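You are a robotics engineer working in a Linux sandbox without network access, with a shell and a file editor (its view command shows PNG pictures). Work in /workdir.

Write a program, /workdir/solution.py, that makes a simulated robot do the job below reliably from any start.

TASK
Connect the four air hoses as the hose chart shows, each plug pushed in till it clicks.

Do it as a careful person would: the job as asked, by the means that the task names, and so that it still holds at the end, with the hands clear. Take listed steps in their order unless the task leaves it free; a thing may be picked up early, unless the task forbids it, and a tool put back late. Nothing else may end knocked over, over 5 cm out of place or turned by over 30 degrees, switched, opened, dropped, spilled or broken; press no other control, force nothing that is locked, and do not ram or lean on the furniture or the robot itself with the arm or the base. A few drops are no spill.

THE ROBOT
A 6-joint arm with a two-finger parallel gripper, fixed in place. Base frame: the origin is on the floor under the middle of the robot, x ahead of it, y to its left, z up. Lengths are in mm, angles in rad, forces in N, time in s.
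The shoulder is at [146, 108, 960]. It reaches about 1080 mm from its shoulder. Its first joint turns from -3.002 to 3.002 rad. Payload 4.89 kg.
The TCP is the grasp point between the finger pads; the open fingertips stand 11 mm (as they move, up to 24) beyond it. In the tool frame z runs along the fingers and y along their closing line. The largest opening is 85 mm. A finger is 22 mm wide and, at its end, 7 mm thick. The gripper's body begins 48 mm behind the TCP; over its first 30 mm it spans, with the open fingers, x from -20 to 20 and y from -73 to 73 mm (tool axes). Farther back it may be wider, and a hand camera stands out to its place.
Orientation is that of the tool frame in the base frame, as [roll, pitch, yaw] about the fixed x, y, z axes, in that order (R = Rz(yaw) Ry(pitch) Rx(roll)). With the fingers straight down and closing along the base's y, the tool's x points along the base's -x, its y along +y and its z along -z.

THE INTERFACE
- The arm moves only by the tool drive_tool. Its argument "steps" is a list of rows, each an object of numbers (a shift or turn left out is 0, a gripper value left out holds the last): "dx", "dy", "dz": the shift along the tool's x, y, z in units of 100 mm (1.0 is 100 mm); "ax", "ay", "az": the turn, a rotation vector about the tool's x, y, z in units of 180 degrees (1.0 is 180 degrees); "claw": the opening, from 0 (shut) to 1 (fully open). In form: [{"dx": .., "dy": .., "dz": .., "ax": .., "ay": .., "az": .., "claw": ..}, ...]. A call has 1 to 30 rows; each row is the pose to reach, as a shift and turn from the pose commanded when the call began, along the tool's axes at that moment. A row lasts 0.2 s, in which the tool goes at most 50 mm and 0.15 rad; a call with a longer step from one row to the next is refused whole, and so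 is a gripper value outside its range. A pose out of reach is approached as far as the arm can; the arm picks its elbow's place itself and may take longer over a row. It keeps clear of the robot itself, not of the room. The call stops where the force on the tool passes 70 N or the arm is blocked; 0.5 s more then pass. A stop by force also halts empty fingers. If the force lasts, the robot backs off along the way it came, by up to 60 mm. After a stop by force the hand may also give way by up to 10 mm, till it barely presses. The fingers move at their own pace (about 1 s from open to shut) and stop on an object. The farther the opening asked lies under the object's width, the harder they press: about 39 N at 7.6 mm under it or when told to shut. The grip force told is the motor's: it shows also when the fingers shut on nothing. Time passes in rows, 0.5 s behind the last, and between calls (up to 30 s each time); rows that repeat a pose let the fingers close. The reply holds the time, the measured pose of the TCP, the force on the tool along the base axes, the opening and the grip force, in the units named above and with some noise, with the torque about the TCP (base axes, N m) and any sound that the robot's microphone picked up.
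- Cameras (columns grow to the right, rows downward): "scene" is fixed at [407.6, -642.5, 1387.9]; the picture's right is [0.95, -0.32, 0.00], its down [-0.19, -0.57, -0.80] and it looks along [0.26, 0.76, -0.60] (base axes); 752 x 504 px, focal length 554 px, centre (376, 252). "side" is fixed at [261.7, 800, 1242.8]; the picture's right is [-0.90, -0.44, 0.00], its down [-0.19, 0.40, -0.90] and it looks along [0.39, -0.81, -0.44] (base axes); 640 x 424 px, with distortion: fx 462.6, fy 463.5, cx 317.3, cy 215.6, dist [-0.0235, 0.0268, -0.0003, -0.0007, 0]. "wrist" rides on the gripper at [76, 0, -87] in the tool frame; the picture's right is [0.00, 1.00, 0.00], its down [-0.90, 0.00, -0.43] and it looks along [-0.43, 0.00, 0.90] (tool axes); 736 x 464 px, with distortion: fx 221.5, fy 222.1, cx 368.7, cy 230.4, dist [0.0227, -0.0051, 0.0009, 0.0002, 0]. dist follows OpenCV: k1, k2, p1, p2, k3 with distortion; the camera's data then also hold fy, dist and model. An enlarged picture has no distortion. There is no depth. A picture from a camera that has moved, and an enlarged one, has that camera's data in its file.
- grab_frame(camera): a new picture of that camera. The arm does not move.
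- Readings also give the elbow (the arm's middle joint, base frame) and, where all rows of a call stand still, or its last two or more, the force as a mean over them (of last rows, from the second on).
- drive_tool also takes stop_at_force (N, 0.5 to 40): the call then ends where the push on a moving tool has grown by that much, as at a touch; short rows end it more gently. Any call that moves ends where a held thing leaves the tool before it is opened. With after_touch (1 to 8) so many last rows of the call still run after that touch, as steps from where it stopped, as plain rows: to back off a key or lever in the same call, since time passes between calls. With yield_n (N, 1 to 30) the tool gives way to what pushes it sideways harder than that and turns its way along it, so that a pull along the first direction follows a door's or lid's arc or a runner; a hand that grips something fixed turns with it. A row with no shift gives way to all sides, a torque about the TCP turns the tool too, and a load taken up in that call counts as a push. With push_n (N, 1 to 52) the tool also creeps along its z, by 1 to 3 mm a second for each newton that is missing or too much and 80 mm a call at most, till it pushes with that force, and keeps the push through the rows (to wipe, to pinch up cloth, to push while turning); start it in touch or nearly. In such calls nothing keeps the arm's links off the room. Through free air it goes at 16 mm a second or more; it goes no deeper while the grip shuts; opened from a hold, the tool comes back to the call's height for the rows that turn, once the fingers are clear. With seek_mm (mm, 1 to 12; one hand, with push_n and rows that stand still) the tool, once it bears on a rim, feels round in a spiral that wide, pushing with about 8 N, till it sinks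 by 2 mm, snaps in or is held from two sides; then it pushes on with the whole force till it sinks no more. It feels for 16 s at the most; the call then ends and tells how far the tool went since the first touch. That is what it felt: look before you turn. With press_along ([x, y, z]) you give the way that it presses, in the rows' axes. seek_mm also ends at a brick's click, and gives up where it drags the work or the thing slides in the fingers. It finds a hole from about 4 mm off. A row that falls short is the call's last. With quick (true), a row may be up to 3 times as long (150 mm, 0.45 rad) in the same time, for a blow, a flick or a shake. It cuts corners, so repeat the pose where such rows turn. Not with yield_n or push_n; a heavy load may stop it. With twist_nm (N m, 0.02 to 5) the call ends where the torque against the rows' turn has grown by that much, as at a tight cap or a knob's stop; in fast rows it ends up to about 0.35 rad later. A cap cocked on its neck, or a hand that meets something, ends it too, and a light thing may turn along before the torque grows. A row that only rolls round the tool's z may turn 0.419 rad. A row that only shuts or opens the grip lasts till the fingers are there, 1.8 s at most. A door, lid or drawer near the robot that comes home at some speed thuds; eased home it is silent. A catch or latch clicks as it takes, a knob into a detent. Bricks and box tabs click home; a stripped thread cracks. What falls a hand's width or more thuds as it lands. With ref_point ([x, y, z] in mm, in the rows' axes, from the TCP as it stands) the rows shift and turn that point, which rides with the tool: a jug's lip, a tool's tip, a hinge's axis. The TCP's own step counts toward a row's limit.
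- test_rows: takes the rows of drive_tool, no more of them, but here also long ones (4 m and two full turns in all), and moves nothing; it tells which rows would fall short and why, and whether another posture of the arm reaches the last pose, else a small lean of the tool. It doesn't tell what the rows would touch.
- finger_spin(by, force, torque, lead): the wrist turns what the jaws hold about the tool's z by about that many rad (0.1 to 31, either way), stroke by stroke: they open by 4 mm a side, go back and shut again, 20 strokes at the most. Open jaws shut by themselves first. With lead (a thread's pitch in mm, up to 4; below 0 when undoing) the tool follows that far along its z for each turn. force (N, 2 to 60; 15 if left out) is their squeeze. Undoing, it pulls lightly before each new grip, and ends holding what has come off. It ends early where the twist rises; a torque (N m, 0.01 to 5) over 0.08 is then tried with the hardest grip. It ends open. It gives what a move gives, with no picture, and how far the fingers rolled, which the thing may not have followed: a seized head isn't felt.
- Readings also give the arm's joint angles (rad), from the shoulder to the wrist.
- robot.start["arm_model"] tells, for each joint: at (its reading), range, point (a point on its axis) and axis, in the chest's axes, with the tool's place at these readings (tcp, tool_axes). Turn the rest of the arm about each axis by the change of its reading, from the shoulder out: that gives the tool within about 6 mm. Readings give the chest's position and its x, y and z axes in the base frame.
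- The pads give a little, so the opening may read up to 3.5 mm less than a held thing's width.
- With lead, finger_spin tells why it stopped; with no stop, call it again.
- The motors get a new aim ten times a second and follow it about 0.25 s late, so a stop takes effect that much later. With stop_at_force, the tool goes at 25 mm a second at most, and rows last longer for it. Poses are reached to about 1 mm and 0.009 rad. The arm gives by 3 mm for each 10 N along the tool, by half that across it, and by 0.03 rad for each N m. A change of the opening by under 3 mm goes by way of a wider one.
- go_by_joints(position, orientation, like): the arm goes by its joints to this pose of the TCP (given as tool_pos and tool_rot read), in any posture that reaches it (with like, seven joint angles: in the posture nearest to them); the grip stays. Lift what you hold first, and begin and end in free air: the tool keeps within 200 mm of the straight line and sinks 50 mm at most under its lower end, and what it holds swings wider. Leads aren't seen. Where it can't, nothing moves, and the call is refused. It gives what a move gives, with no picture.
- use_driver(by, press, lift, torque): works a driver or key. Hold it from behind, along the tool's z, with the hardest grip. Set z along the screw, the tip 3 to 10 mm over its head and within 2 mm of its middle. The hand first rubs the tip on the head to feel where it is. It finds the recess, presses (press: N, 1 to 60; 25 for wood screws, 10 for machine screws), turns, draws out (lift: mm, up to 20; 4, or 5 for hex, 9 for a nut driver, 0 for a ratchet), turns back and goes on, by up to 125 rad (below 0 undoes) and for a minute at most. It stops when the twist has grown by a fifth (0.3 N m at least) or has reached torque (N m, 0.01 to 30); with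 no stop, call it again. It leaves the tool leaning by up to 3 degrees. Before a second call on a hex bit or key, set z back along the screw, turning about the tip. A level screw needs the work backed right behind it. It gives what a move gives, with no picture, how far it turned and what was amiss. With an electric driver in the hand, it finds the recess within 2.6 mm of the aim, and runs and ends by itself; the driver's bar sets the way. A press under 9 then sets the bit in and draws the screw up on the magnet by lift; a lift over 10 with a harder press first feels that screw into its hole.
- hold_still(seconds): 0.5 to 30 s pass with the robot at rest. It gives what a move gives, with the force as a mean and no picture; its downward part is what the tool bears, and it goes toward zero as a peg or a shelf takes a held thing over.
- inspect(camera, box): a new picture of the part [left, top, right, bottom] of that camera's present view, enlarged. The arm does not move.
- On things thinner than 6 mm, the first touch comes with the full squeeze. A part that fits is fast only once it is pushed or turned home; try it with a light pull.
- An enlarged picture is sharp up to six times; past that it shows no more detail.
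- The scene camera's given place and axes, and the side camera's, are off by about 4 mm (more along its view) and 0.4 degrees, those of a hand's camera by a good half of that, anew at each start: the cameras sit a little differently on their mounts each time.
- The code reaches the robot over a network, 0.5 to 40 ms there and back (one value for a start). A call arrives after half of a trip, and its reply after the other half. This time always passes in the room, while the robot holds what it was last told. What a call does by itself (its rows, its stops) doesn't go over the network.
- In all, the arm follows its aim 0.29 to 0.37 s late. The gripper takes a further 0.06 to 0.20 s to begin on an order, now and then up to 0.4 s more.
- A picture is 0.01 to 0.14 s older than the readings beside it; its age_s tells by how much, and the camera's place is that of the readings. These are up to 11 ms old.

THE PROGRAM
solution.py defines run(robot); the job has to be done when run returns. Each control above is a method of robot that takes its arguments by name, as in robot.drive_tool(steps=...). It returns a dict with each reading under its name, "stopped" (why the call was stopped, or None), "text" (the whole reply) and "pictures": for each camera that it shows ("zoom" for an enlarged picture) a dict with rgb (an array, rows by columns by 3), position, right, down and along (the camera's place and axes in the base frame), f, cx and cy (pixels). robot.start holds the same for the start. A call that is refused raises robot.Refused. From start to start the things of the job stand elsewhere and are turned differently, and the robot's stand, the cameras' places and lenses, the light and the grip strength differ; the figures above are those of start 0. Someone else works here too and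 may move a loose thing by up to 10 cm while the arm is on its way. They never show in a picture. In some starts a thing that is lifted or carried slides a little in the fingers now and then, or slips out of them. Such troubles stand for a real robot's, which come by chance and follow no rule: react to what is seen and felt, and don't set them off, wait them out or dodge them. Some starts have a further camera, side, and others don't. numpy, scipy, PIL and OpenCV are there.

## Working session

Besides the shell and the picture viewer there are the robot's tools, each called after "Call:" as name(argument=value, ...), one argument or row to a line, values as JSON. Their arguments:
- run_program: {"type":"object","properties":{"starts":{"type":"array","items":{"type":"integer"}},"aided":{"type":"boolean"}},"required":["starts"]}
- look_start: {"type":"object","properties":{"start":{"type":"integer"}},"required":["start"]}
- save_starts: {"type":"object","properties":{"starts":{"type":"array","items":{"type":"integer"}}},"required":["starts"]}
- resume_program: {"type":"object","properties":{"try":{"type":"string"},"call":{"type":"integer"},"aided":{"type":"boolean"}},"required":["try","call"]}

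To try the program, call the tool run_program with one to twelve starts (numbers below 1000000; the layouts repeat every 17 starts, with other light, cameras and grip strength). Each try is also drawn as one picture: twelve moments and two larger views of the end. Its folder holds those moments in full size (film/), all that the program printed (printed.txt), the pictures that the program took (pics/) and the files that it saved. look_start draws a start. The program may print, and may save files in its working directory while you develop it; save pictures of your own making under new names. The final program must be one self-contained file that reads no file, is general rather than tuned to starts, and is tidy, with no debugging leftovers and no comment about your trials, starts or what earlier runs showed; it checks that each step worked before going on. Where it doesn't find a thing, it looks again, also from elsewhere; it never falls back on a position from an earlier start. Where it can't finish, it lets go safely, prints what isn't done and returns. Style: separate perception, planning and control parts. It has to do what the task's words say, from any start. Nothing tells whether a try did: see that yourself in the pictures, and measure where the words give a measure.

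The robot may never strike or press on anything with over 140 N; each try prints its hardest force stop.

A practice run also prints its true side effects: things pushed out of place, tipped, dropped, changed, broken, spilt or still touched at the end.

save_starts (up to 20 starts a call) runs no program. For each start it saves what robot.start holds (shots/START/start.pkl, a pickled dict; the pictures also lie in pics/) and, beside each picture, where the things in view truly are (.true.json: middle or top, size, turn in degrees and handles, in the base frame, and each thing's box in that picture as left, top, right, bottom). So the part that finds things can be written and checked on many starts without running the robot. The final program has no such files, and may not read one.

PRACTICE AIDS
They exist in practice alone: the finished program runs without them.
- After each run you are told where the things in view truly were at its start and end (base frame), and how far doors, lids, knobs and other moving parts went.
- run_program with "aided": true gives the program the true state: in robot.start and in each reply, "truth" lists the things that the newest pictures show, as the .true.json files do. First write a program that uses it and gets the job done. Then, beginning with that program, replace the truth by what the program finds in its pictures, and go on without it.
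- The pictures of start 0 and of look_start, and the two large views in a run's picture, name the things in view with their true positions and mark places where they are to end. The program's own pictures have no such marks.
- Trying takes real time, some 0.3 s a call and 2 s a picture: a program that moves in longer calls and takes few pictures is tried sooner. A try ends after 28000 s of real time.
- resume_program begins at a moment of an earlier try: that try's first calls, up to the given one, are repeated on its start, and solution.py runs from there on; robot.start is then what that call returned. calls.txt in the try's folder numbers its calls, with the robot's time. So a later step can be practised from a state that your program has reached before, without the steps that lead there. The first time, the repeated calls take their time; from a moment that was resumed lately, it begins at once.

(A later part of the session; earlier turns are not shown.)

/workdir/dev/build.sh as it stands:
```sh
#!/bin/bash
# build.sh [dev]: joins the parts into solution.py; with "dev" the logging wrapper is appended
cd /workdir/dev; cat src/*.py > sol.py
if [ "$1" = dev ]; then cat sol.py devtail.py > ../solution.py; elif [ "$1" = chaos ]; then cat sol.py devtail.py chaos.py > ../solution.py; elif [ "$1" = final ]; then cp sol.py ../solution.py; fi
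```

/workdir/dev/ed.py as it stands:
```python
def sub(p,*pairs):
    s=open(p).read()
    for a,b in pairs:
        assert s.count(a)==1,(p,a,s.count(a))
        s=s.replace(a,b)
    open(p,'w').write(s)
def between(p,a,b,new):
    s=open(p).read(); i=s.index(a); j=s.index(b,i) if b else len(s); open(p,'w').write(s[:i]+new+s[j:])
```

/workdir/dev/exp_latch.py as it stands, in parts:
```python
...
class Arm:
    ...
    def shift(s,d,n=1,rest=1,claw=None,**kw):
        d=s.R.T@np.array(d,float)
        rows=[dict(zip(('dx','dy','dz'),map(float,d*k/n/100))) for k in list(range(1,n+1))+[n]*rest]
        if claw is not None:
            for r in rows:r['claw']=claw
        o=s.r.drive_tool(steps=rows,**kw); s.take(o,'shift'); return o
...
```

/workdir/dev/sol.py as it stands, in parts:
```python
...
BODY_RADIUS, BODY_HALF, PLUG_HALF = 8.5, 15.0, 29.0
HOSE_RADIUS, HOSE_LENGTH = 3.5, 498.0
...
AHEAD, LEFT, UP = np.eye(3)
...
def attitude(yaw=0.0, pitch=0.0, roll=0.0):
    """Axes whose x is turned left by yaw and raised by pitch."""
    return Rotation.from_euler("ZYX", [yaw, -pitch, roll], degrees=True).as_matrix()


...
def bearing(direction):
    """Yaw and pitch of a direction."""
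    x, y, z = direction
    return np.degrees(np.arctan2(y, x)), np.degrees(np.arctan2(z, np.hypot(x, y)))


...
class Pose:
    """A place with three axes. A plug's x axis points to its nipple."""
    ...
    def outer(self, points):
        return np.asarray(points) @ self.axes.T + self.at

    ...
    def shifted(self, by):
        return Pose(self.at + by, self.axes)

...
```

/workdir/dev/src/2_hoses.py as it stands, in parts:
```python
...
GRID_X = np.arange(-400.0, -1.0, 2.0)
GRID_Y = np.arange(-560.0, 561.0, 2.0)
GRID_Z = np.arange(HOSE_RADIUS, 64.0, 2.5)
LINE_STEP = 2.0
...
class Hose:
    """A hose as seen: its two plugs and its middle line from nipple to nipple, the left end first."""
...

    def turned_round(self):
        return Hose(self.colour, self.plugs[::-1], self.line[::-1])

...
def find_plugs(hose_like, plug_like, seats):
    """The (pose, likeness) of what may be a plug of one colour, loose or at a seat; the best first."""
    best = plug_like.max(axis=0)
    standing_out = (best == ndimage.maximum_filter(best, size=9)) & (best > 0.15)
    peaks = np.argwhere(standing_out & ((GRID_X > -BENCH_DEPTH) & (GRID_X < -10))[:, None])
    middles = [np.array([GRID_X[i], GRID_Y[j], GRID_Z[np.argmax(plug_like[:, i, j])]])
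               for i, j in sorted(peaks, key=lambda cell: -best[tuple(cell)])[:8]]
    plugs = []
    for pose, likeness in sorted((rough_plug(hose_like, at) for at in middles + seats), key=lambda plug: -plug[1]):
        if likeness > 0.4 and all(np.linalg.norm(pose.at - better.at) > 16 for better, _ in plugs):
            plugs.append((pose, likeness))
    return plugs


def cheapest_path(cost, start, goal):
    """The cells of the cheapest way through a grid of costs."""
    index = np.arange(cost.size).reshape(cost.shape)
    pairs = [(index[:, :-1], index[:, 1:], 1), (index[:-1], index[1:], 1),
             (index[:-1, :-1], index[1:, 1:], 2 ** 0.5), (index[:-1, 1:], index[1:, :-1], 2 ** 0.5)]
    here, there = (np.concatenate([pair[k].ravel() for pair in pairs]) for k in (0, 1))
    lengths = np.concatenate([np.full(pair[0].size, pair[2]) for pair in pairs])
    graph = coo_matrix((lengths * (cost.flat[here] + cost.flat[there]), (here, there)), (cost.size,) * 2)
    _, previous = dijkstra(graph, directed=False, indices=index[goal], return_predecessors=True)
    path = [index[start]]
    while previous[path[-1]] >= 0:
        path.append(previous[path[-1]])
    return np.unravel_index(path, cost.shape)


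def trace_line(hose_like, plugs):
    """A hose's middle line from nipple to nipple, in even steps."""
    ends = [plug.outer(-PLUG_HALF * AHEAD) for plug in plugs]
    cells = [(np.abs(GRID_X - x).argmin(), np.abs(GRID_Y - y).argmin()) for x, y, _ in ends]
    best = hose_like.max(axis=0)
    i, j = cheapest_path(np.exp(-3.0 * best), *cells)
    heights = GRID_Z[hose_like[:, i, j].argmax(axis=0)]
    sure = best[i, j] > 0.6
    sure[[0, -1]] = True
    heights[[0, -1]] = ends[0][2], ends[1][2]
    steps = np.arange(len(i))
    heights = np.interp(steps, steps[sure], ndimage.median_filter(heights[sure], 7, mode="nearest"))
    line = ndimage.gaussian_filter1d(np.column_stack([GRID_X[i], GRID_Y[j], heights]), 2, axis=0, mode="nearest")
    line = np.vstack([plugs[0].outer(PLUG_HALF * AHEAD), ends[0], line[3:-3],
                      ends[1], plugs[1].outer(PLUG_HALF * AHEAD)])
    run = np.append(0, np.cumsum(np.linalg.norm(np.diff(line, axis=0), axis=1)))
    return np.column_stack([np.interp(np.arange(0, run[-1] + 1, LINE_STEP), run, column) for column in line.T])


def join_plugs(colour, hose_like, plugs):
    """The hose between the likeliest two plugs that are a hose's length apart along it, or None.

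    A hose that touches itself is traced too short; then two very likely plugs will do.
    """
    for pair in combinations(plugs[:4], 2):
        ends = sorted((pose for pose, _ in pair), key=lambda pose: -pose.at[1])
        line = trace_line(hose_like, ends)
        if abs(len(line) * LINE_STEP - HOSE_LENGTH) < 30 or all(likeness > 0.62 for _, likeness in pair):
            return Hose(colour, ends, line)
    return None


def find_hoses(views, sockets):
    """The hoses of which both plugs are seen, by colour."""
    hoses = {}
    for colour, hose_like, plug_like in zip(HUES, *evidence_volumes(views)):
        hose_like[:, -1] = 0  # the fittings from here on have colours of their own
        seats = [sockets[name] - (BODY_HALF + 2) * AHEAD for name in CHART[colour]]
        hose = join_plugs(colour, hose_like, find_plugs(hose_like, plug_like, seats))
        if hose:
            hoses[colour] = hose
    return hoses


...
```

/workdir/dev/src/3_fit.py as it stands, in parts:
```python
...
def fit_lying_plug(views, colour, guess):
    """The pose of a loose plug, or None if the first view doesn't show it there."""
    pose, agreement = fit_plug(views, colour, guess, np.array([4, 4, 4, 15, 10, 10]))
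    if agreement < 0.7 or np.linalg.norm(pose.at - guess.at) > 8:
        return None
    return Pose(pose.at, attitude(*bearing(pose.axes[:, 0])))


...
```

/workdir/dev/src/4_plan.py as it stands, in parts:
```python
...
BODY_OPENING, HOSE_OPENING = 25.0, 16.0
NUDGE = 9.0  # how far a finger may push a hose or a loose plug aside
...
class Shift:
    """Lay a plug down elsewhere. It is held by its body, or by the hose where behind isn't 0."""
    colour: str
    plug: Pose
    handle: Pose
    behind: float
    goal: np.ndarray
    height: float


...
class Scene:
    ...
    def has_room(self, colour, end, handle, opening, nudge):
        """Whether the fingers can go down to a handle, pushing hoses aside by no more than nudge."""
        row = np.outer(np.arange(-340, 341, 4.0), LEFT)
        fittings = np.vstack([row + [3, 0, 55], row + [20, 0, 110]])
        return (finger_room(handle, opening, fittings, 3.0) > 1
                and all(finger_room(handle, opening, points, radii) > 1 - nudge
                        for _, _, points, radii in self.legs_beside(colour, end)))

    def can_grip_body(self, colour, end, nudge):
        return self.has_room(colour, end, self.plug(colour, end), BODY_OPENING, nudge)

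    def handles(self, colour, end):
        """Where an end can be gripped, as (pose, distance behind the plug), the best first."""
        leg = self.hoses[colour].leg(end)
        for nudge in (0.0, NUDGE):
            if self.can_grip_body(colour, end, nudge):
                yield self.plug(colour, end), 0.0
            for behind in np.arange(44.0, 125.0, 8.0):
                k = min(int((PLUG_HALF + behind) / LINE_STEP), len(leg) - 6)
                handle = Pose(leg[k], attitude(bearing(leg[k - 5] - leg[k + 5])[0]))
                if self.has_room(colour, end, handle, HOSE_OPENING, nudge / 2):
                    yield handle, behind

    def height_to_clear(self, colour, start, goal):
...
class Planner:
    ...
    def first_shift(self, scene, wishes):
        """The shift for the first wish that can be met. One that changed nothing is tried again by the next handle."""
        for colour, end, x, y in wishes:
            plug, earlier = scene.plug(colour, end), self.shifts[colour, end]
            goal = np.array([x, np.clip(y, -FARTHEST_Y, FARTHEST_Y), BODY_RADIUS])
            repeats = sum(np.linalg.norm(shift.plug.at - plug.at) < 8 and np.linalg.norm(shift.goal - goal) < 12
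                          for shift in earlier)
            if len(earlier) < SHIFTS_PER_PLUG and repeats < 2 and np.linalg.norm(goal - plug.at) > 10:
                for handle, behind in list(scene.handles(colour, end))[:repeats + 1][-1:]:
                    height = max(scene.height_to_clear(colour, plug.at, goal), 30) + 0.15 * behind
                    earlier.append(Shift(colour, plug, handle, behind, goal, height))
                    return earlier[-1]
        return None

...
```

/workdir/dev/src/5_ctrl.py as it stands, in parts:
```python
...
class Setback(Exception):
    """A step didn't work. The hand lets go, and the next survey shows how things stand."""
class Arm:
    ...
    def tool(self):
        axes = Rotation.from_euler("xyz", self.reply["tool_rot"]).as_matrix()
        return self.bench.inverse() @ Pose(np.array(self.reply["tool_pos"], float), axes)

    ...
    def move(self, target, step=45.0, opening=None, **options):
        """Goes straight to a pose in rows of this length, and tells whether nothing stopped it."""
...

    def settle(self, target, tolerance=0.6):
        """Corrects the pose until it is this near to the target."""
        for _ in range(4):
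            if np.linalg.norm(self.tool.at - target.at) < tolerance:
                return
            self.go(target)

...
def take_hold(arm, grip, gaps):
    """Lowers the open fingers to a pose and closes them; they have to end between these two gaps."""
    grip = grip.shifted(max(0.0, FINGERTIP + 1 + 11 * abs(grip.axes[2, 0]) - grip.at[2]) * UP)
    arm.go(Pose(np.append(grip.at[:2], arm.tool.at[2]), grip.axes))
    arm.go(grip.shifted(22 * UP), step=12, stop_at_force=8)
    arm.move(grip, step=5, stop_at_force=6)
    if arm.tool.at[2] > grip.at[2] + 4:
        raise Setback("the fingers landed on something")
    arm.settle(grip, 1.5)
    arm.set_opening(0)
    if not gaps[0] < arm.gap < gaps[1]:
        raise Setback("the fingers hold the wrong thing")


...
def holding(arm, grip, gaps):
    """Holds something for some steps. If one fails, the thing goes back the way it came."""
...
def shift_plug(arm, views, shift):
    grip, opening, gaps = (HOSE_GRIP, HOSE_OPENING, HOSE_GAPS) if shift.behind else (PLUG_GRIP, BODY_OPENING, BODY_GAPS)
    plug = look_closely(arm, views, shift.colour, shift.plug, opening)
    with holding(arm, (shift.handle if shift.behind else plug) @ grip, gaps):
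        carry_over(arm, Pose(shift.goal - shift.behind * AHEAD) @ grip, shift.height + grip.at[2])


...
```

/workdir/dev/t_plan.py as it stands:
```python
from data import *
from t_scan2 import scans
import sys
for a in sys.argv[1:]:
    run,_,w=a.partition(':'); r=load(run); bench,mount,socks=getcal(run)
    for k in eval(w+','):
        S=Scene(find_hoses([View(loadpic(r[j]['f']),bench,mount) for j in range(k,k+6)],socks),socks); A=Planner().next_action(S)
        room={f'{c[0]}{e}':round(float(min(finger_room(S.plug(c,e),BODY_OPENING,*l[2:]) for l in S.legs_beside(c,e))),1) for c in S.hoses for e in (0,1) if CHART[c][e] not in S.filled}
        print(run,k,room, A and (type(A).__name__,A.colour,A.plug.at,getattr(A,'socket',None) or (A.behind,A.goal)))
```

View /workdir/dev/s.jpg

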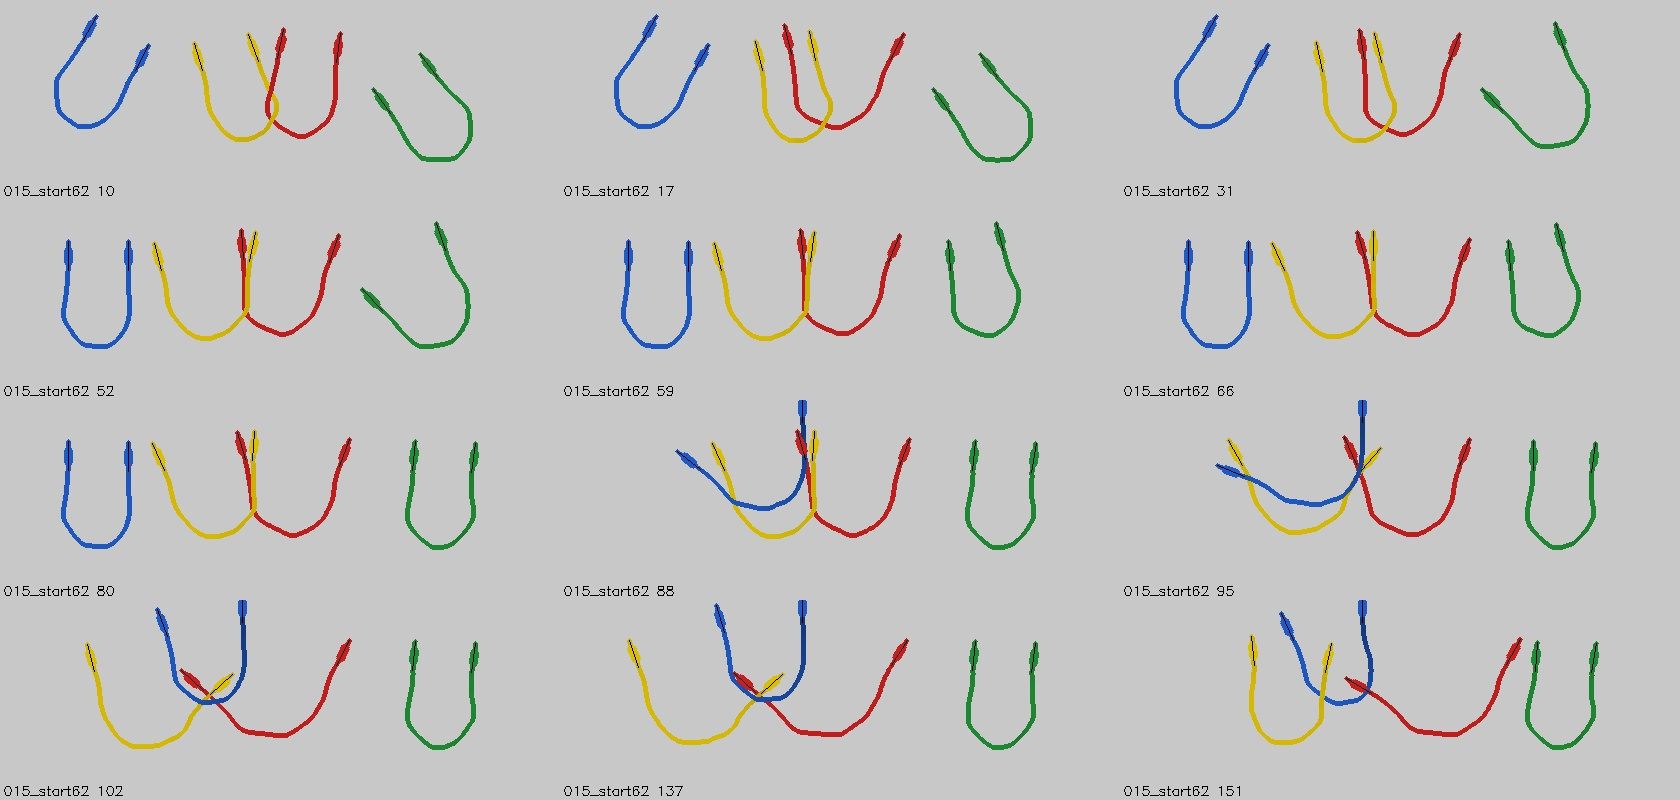

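```bash
cd /workdir/dev && python - <<'E'
from ed import *
P='src/2_hoses.py'
sub(P,('''    middles = [np.array([GRID_X[i], GRID_Y[j], GRID_Z[np.argmax(plug_like[:, i, j])]])
               for i, j in sorted(peaks, key=lambda cell: -best[tuple(cell)])[:8]]
''','''    middles = []
    for i, j in sorted(peaks, key=lambda cell: -best[tuple(cell)])[:8]:
        height = np.average(GRID_Z, weights=np.exp(25 * plug_like[:, i, j]))
        middles.append(np.array([GRID_X[i], GRID_Y[j], max(height, BODY_RADIUS)]))
'''))
between(P,'def cheapest_path(','def trace_line','''def way_lengths(previous, shape):
    """The length of each grid cell's way back along a tree of predecessors."""
    cells = np.indices(shape).reshape(2, -1)
    back = np.where(previous < 0, np.arange(len(previous)), previous)
    lengths = np.hypot(*(cells[:, back] - cells))
    for _ in range(10):
        lengths, back = lengths + lengths[back], back[back]
    return lengths


def cheapest_path(cost, ends, least_half):
    """The cells of the cheapest way through a grid of costs that leads at least so far out from both ends."""
    index = np.arange(cost.size).reshape(cost.shape)
    pairs = [(index[:, :-1], index[:, 1:], 1), (index[:-1], index[1:], 1),
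             (index[:-1, :-1], index[1:, 1:], 2 ** 0.5), (index[:-1, 1:], index[1:, :-1], 2 ** 0.5)]
    here, there = (np.concatenate([pair[k].ravel() for pair in pairs]) for k in (0, 1))
    lengths = np.concatenate([np.full(pair[0].size, pair[2]) for pair in pairs])
    graph = coo_matrix((lengths * (cost.flat[here] + cost.flat[there]), (here, there)), (cost.size,) * 2)
    totals, trees = dijkstra(graph, directed=False, indices=[index[end] for end in ends], return_predecessors=True)
    far_enough = np.minimum(*(way_lengths(tree, cost.shape) for tree in trees)) >= least_half
    path = [np.where(far_enough, totals.sum(axis=0), np.inf).argmin()]
    for previous in trees:
        path.reverse()
        while previous[path[-1]] >= 0:
            path.append(previous[path[-1]])
    return np.unravel_index(path, cost.shape)


''')
sub(P,('def trace_line(hose_like, plugs):','def trace_line(hose_like, plugs, least_half=0.0):'),
('cheapest_path(np.exp(-3.0 * best), *cells)','cheapest_path(np.exp(-3.0 * best), cells, least_half / (GRID_X[1] - GRID_X[0]))'))
between(P,'def join_plugs(','def find_hoses','''def join_plugs(colour, hose_like, plugs):
    """The hose between the likeliest two plugs that are a hose's length apart along it, or None.

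    Where a hose's legs lie close together the trace cuts across, and has to be led round the loop.
    """
    for pair in combinations(plugs[:4], 2):
        ends = sorted((pose for pose, _ in pair), key=lambda pose: -pose.at[1])
        line = trace_line(hose_like, ends)
        if abs(len(line) * LINE_STEP - HOSE_LENGTH) < 30:
            return Hose(colour, ends, line)
        if all(likeness > 0.56 for _, likeness in pair):
            return Hose(colour, ends, trace_line(hose_like, ends, HOSE_LENGTH / 2 - 2 * PLUG_HALF - 5))
    return None


''')
sub('src/3_fit.py',('guess.at) > 8','guess.at) > 12'))
P='src/4_plan.py'
sub(P,('''    """Lay a plug down elsewhere. It is held by its body, or by the hose where behind isn't 0."""''','''    """Lay a plug down elsewhere, held so far behind its middle: by its body (0), its hose or its nipple."""'''),
('''        leg = self.hoses[colour].leg(end)
        for nudge in (0.0, NUDGE):
            if self.can_grip_body(colour, end, nudge):
                yield self.plug(colour, end), 0.0
            for behind in np.arange(44.0, 125.0, 8.0):
                k = min(int((PLUG_HALF + behind) / LINE_STEP), len(leg) - 6)
                handle = Pose(leg[k], attitude(bearing(leg[k - 5] - leg[k + 5])[0]))
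                if self.has_room(colour, end, handle, HOSE_OPENING, nudge / 2):
                    yield handle, behind
''','''        hose = self.hoses[colour]
        for nudge in (0.0, NUDGE):
            if self.can_grip_body(colour, end, nudge):
                yield self.plug(colour, end), 0.0
            for behind in (44, 52, 60, 68, -28, -33, 76, 84, 92, 100, 108, 116, 124):
                handle = hose.level_pose(end, behind)
                if self.has_room(colour, end, handle, HOSE_OPENING, nudge * 2 / 3):
                    yield handle, behind
'''),('0.15 * behind','0.15 * abs(behind)'))
sub('src/2_hoses.py',('''    def turned_round(self):''','''    def level_pose(self, end, behind):
        """A level pose on the middle line, so far behind the middle of this end's plug."""
        plug, leg = self.plugs[end], self.leg(end)
        if behind < PLUG_HALF:
            return Pose(plug.outer(-behind * AHEAD), attitude(bearing(plug.axes[:, 0])[0]))
        k = int((PLUG_HALF + behind) / LINE_STEP)
        return Pose(leg[k], attitude(bearing(leg[k - 5] - leg[k + 5])[0]))

    def turned_round(self):'''))
sub('src/5_ctrl.py',('''    arm.move(grip, step=5, stop_at_force=6)
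    if arm.tool.at[2] > grip.at[2] + 4:
        raise Setback("the fingers landed on something")
    arm.settle(grip, 1.5)
''','''    for _ in range(3):
        touched = not arm.move(grip, step=5, stop_at_force=5) or arm.reply["force"][2] > 2.5
        if touched or np.linalg.norm(arm.tool.at - grip.at) < 1.5:
            break
    if touched and arm.tool.at[2] > grip.at[2] + 1.5:
        raise Setback("the fingers landed on something")
    if touched:
        arm.move(arm.tool.shifted(UP))
'''),
('''    def settle(self, target, tolerance=0.6):
        """Corrects the pose until it is this near to the target."""''','''    def settle(self, target):
        """Corrects the pose, in free air, until it is within 0.6 mm of the target."""'''),('< tolerance:','< 0.6:'),
('''    with holding(arm, (shift.handle if shift.behind else plug) @ grip, gaps):
''','''    handle = shift.handle if shift.behind > 0 else plug @ Pose(-shift.behind * AHEAD)
    with holding(arm, handle @ grip, gaps):
'''))
E
./build.sh; python t_scan2.py "015_start64:[3,5,8,14,18,20,24,26,30]" | cut -c1-200;  python t_plan.py 015_start62:52,66,80,102 015_start64:38,52,122
```

```text
015_start64 31 min good 0.83 max bad 0.47 [498, 498, 500, 494] ['y/r'] 
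015_start64 45 min good 0.78 max bad 0.54 [498, 498, 498, 494] ['y/r'] 
015_start64 66 min good 0.80 max bad 0.50 [498, 500, 500, 492] ['r/y', 'y/r'] 
015_start64 108 min good 0.81 max bad 0.50 [498, 500, 498, 500] ['r/y', 'y/r']  green[-116. -387.    7.][-0.  1.  5.  2.  8.]
015_start64 137 min good 0.50 max bad 0.48 [498, 498, 526, 496] ['r/y', 'r/y'] 
015_start64 151 min good 0.51 max bad 0.48 [498, 498, 508, 496] ['r/y', 'r/y'] 
015_start64 179 min good 0.49 max bad 0.48 [498, 498, 502, 496] ['r/y', 'r/y'] 
015_start64 193 min good 0.49 max bad 0.49 [498, 496, 502, 496] ['r/y', 'r/y'] 
015_start64 223 min good 0.57 max bad 0.48 [494, 498, 504, 496] ['b/y', 'r/y', 'r/y'] 
015_start62 52 {'b0': 85.0, 'b1': 20.5, 'y0': 19.4, 'y1': -15.1, 'r0': -14.3, 'r1': 49.0, 'g0': 56.4, 'g1': 113.8} ('Shift', 'yellow', array([-94. ,  54.4,   9.6]), (-28, array([-115. ,  122.9,    8.5])))
015_start62 66 {'b0': 85.0, 'b1': 17.5, 'y0': 16.0, 'y1': -14.0, 'r0': -13.0, 'r1': 44.4, 'g0': 47.2, 'g1': 68.7} ('Shift', 'yellow', array([-92. ,  54. ,   8.8]), (-28, array([-115. ,  130.4,    8.5])))
015_start62 80 {'b0': 85.0, 'b1': 17.9, 'y0': 16.3, 'y1': -12.6, 'r0': -11.8, 'r1': 92.9, 'g0': 83.9, 'g1': 83.3} ('Shift', 'yellow', array([-92. ,  52.1,   8.7]), (-33, array([-115. ,  130.4,    8.5])))
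015_start62 102 {'b0': 84.3, 'y0': 120.7, 'y1': -3.2, 'r0': -4.7, 'r1': 84.9, 'g0': 84.0, 'g1': 83.3} ('Shift', 'yellow', array([-117.9,  377.4,    8.5]), (0.0, array([-115. ,  442. ,    8.5])))
015_start64 38 {'b0': 68.2, 'b1': 68.1, 'y0': 34.3, 'y1': -13.7, 'r0': -4.6, 'r1': -14.4, 'g0': 84.4, 'g1': 84.4} ('Shift', 'yellow', array([-134. ,  148. ,    8.5]), (0.0, array([-115. ,  218.4,    8.5])))
015_start64 52 {'b0': 68.1, 'b1': 66.5, 'y0': 60.6, 'y1': -13.1, 'r0': -1.9, 'r1': -15.0, 'g0': 85.4, 'g1': 85.4} ('Shift', 'blue', array([-114. ,  424. ,    8.6]), (0.0, array([-115. ,  502.9,    8.5])))
015_start64 122 {'b0': 112.2, 'b1': 114.5, 'y0': 32.7, 'y1': -12.4, 'r0': -2.3, 'r1': -15.3, 'g0': 86.2, 'g1': 86.1} ('Shift', 'blue', array([-112. ,  320.4,    8.5]), (0.0, array([-115. ,  373. ,    8.5])))
```

View /workdir/dev/s.jpg

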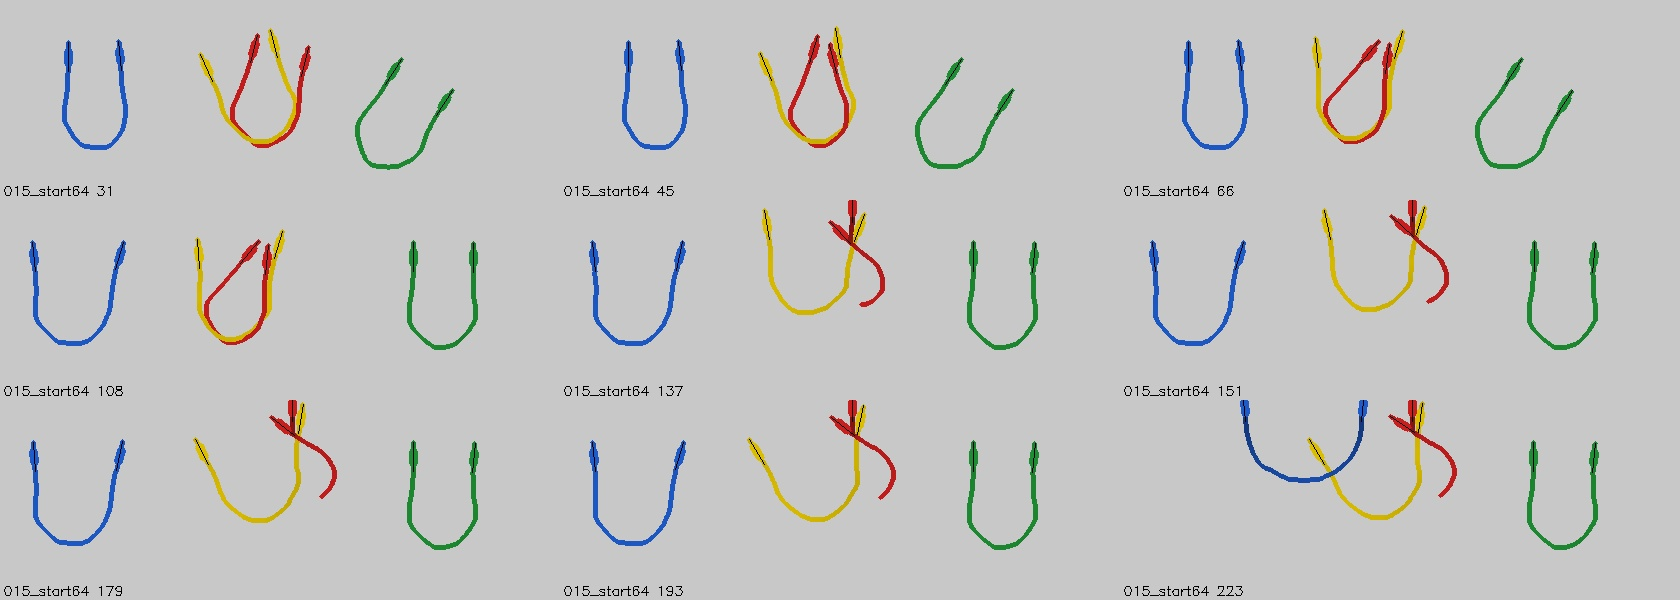

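```bash
cd /workdir/dev && cat build.sh && wc -l src/*.py && cat src/0_head.py src/1_see.py
```

```text
#!/bin/bash
# build.sh [dev]: joins the parts into solution.py; with "dev" the logging wrapper is appended
cd /workdir/dev; cat src/*.py > sol.py
if [ "$1" = dev ]; then cat sol.py devtail.py > ../solution.py; elif [ "$1" = chaos ]; then cat sol.py devtail.py chaos.py > ../solution.py; elif [ "$1" = final ]; then cp sol.py ../solution.py; fi
   92 src/0_head.py
  144 src/1_see.py
  218 src/2_hoses.py
  129 src/3_fit.py
  237 src/4_plan.py
  360 src/5_ctrl.py
 1180 total
"""Connects four air hoses to a manifold, a regulator and three tools, as the hose chart shows.

The hand camera finds the sockets, which give the bench frame: its origin lies on the bench
top under the middle of the socket row, x points into the sockets, y to the left and z up.
Then the program goes round a loop: survey the hoses, choose one action, carry it out.
Lengths are in mm, angles in degrees and forces in N.
"""
from collections import Counter, defaultdict
from contextlib import contextmanager, suppress
from dataclasses import dataclass, field
from itertools import combinations

import cv2
import numpy as np
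from scipy import ndimage
from scipy.optimize import least_squares
from scipy.sparse import coo_matrix
from scipy.sparse.csgraph import dijkstra
from scipy.spatial.distance import pdist
from scipy.spatial.transform import Rotation

# The sockets from left to right, and the hose chart: each hose's left and right socket.
SOCKETS = ("regulator", "stapler", "manifold IN", "manifold 1",
           "manifold 2", "manifold 3", "blow gun", "sprayer")
CHART = {"blue": ("regulator", "manifold IN"),
         "yellow": ("stapler", "manifold 1"),
         "red": ("manifold 2", "blow gun"),
         "green": ("manifold 3", "sprayer")}

# The equipment. A plug is a coloured octagonal body between a steel nipple and a steel ferrule.
SOCKET_HEIGHT, BENCH_DEPTH = 45.0, 295.0
BODY_RADIUS, BODY_HALF, PLUG_HALF = 8.5, 15.0, 29.0
HOSE_RADIUS, HOSE_LENGTH = 3.5, 498.0
HUES = {"blue": (213, 18), "yellow": (50, 16), "red": (3, 16), "green": (136, 24)}
MANIFOLD_HUE = (234, 13)

# The hand.
CAMERA_IN_TOOL = np.array([76.0, 0.0, -87.0])
CAMERA_PITCH = -64.5  # with the fingers straight down
FINGERTIP = 24.0
FULL_OPENING = 85.0
GRIP_TILT = 12.0

AHEAD, LEFT, UP = np.eye(3)


# ======================================================================================
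# Geometry
# ======================================================================================

def attitude(yaw=0.0, pitch=0.0, roll=0.0):
    """Axes whose x is turned left by yaw and raised by pitch."""
    return Rotation.from_euler("ZYX", [yaw, -pitch, roll], degrees=True).as_matrix()


def hand_axes(yaw=0.0, tilt=0.0):
    """Tool axes with the fingers pointing down, swung forward by tilt."""
    return attitude(yaw, tilt) @ np.diag([-1.0, 1.0, -1.0])


def bearing(direction):
    """Yaw and pitch of a direction."""
    x, y, z = direction
    return np.degrees(np.arctan2(y, x)), np.degrees(np.arctan2(z, np.hypot(x, y)))


@dataclass
class Pose:
    """A place with three axes. A plug's x axis points to its nipple."""
    at: np.ndarray = field(default_factory=lambda: np.zeros(3))
    axes: np.ndarray = field(default_factory=lambda: np.eye(3))

    def __matmul__(self, inner):
        return Pose(self.outer(inner.at), self.axes @ inner.axes)

    def inverse(self):
        return Pose(-self.at @ self.axes, self.axes.T)

    def outer(self, points):
        return np.asarray(points) @ self.axes.T + self.at

    def inner(self, points):
        return (np.asarray(points) - self.at) @ self.axes

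    def shifted(self, by):
        return Pose(self.at + by, self.axes)

    def nudged(self, change):
        """The pose after a shift and a turn (a rotation vector) along its own axes."""
        return self @ Pose(change[:3], Rotation.from_rotvec(change[3:], degrees=True).as_matrix())


# ======================================================================================
# Perception: pictures and colours
# ======================================================================================

class View:
    """An enlarged picture of the hand camera, white-balanced on the grey things in it."""

    def __init__(self, picture, bench=Pose(), mount=Pose()):
        u, _, vt = np.linalg.svd(np.array([picture[k] for k in ("right", "down", "along")]).T)
        self.camera = bench.inverse() @ Pose(np.array(picture["position"], float), u @ vt) @ mount
        self.focal = picture["f"]
        self.centre = np.array([picture["cx"], picture["cy"]])
        rgb = cv2.GaussianBlur(np.asarray(picture["rgb"], np.float32) / 255, (0, 0), 0.6)
        brightest = rgb.max(axis=2)
        greyish = (rgb.min(axis=2) > 0.7 * brightest) & (brightest > 0.25)
        grey = np.median(rgb[greyish], axis=0) if greyish.any() else np.ones(3, np.float32)
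        self.grey = grey.mean()
        self.rgb = rgb * self.grey / grey
        self.hue, self.saturation, self.value = cv2.split(cv2.cvtColor(self.rgb, cv2.COLOR_RGB2HSV))

    def project(self, points):
        local = self.camera.inner(points)
        return self.focal * local[..., :2] / local[..., 2:] + self.centre

    def ray(self, pixel):
        direction = self.camera.axes @ np.append((pixel - self.centre) / self.focal, 1.0)
        return direction / np.linalg.norm(direction)

    def tint(self, hue):
        """How surely (0 to 1) each pixel has a strong colour of this (middle, spread) hue."""
        in_hue = np.abs((self.hue - hue[0] + 180) % 360 - 180) < hue[1]
        strong = np.clip((self.saturation - 0.25) / 0.25, 0, 1)
        return (in_hue * strong * (self.value > 0.07)).astype(np.float32)

    def onto_level(self, image, xs, ys, height, outside):
        """An image of this view as it falls on a level grid: a row for each x, a column for each y."""
        lens = np.array([[self.focal, 0, self.centre[0]], [0, self.focal, self.centre[1]], [0, 0, 1]])
        grid = np.array([(ys[1] - ys[0]) * LEFT, (xs[1] - xs[0]) * AHEAD,
                         np.array([xs[0], ys[0], height]) - self.camera.at]).T
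        return cv2.warpPerspective(image, lens @ self.camera.axes.T @ grid, (len(ys), len(xs)),
                                   flags=cv2.INTER_LINEAR | cv2.WARP_INVERSE_MAP,
                                   borderValue=(outside,) * 4)


def triangulate(sightings):
    """The point nearest to the rays of some (view, pixel) pairs."""
    lhs, rhs = np.zeros((3, 3)), np.zeros(3)
    for view, pixel in sightings:
        ray = view.ray(pixel)
        across = np.eye(3) - np.outer(ray, ray)
        lhs += across
        rhs += across @ view.camera.at
    return np.linalg.lstsq(lhs, rhs, rcond=None)[0]


# ======================================================================================
# Perception: sockets
# ======================================================================================

def manifold_pixel(view):
    """The middle of the dark blue manifold block in a view, or None."""
    mask = ((view.tint(MANIFOLD_HUE) > 0.99) & (view.value > 0.2)).astype(np.uint8)
    mask = cv2.morphologyEx(mask, cv2.MORPH_OPEN, np.ones((3, 3)))
    mask = cv2.morphologyEx(mask, cv2.MORPH_CLOSE, np.ones((7, 7)))
    count, _, stats, middles = cv2.connectedComponentsWithStats(mask)
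    if count < 2 or stats[1:, cv2.CC_STAT_AREA].max() < 150:
        return None
    return middles[1 + np.argmax(stats[1:, cv2.CC_STAT_AREA])]


def bore_pixels(view):
    """The middles of the dark ellipses that are ringed by brass."""
    brass = (view.hue > 25) & (view.hue < 58) & (view.saturation > 0.33) & (view.value > 0.2)
    red = cv2.GaussianBlur(view.rgb[..., 0], (0, 0), 0.5)
    around = cv2.morphologyEx(red, cv2.MORPH_CLOSE, cv2.getStructuringElement(cv2.MORPH_ELLIPSE, (41, 41)))
    labels, _ = ndimage.label(red < 0.58 * around)
    found = []
    for label, box in enumerate(ndimage.find_objects(labels), 1):
        if any(s.start < 10 or s.stop > size - 10 for s, size in zip(box, red.shape)):
            continue
        box = tuple(slice(s.start - 10, s.stop + 10) for s in box)
        spot = ndimage.binary_fill_holes(labels[box] == label)
        area = spot.sum()
        if not 25 < area < 1500:
            continue
        away, radius = ndimage.distance_transform_edt(~spot), np.sqrt(area / np.pi)
        ring = (away > 1 + 0.2 * radius) & (away <= 2 + 0.45 * radius)
        minor, major = np.linalg.eigvalsh(np.cov(np.argwhere(spot).T))
        elliptic = minor > 0.12 * major and area > 0.93 * 4 * np.pi * np.sqrt(minor * major)
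        if elliptic and brass[box][ring].mean() > 0.75:
            dark, light = np.percentile(red[box][spot], 30), np.median(red[box][(away > 1) & (away <= 3)])
            weight = np.clip(((light - red[box]) / (light - dark) - 0.3) / 0.4, 0, 1) * (away <= 2)
            weight[ndimage.binary_erosion(spot, iterations=2)] = 1
            found.append(np.array(ndimage.center_of_mass(weight))[::-1] + [box[1].start, box[0].start])
    return found


def group_bores(views, manifold):
    """The (view, pixel) sightings of each bore in the socket row, from left to right."""
    sightings = [(view, pixel) for view in views for pixel in bore_pixels(view)]
    if not sightings:
        return []
    origins = np.array([view.camera.at for view, _ in sightings])
    rays = np.array([view.ray(pixel) for view, pixel in sightings])
    levels = [origins + rays * (height - origins[:, 2:]) / rays[:, 2:] for height in manifold[2] + np.arange(-70, 30, 2)]
    points = max(levels, key=lambda level: np.exp(-(pdist(level) / 4) ** 2).sum())  # where the rays meet
    groups, last_y = [], np.inf
    for index in np.argsort(-points[:, 1]):
        if abs(points[index, 0] - np.median(points[:, 0])) < 25:
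            if last_y - points[index, 1] > 15:
                groups.append([])
            groups[-1].append(sightings[index])
            last_y = points[index, 1]
    return [group for group in groups if len(group) >= 2]


def adjust_bores(groups):
    """Fits the bores' places together with the camera's error on its mount."""
    def errors(unknown):
        mount = Pose().nudged(unknown[:6])
        misses = []
        for group, bore in zip(groups, unknown[6:].reshape(-1, 3)):
            for view, pixel in group:
                local = (view.camera @ mount).inner(bore)
                misses.append((view.focal * local[:2] / local[2] + view.centre - pixel) / 0.25)
        return np.concatenate([*misses, unknown[:3] / 2.5, unknown[3:6] / 0.26])

    guess = np.concatenate([np.zeros(6), *map(triangulate, groups)])
    best = least_squares(errors, guess, loss="soft_l1").x
    return best[6:].reshape(-1, 3), Pose().nudged(best[:6])


def bench_frame(bores):
    """The bench frame and each socket's place in it, or None if the bores form no straight row."""
    middle = bores.mean(axis=0)
    skew = np.polyfit(bores[:, 1], bores[:, 0], 1)[0]
    bench = Pose(middle - SOCKET_HEIGHT * UP, attitude(-np.degrees(np.arctan(skew))))
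    local = bench.inner(bores)
    on_row = local * LEFT + SOCKET_HEIGHT * UP
    if np.abs(local - on_row).max() > 2.5:
        return None
    return bench, dict(zip(SOCKETS, on_row))
```

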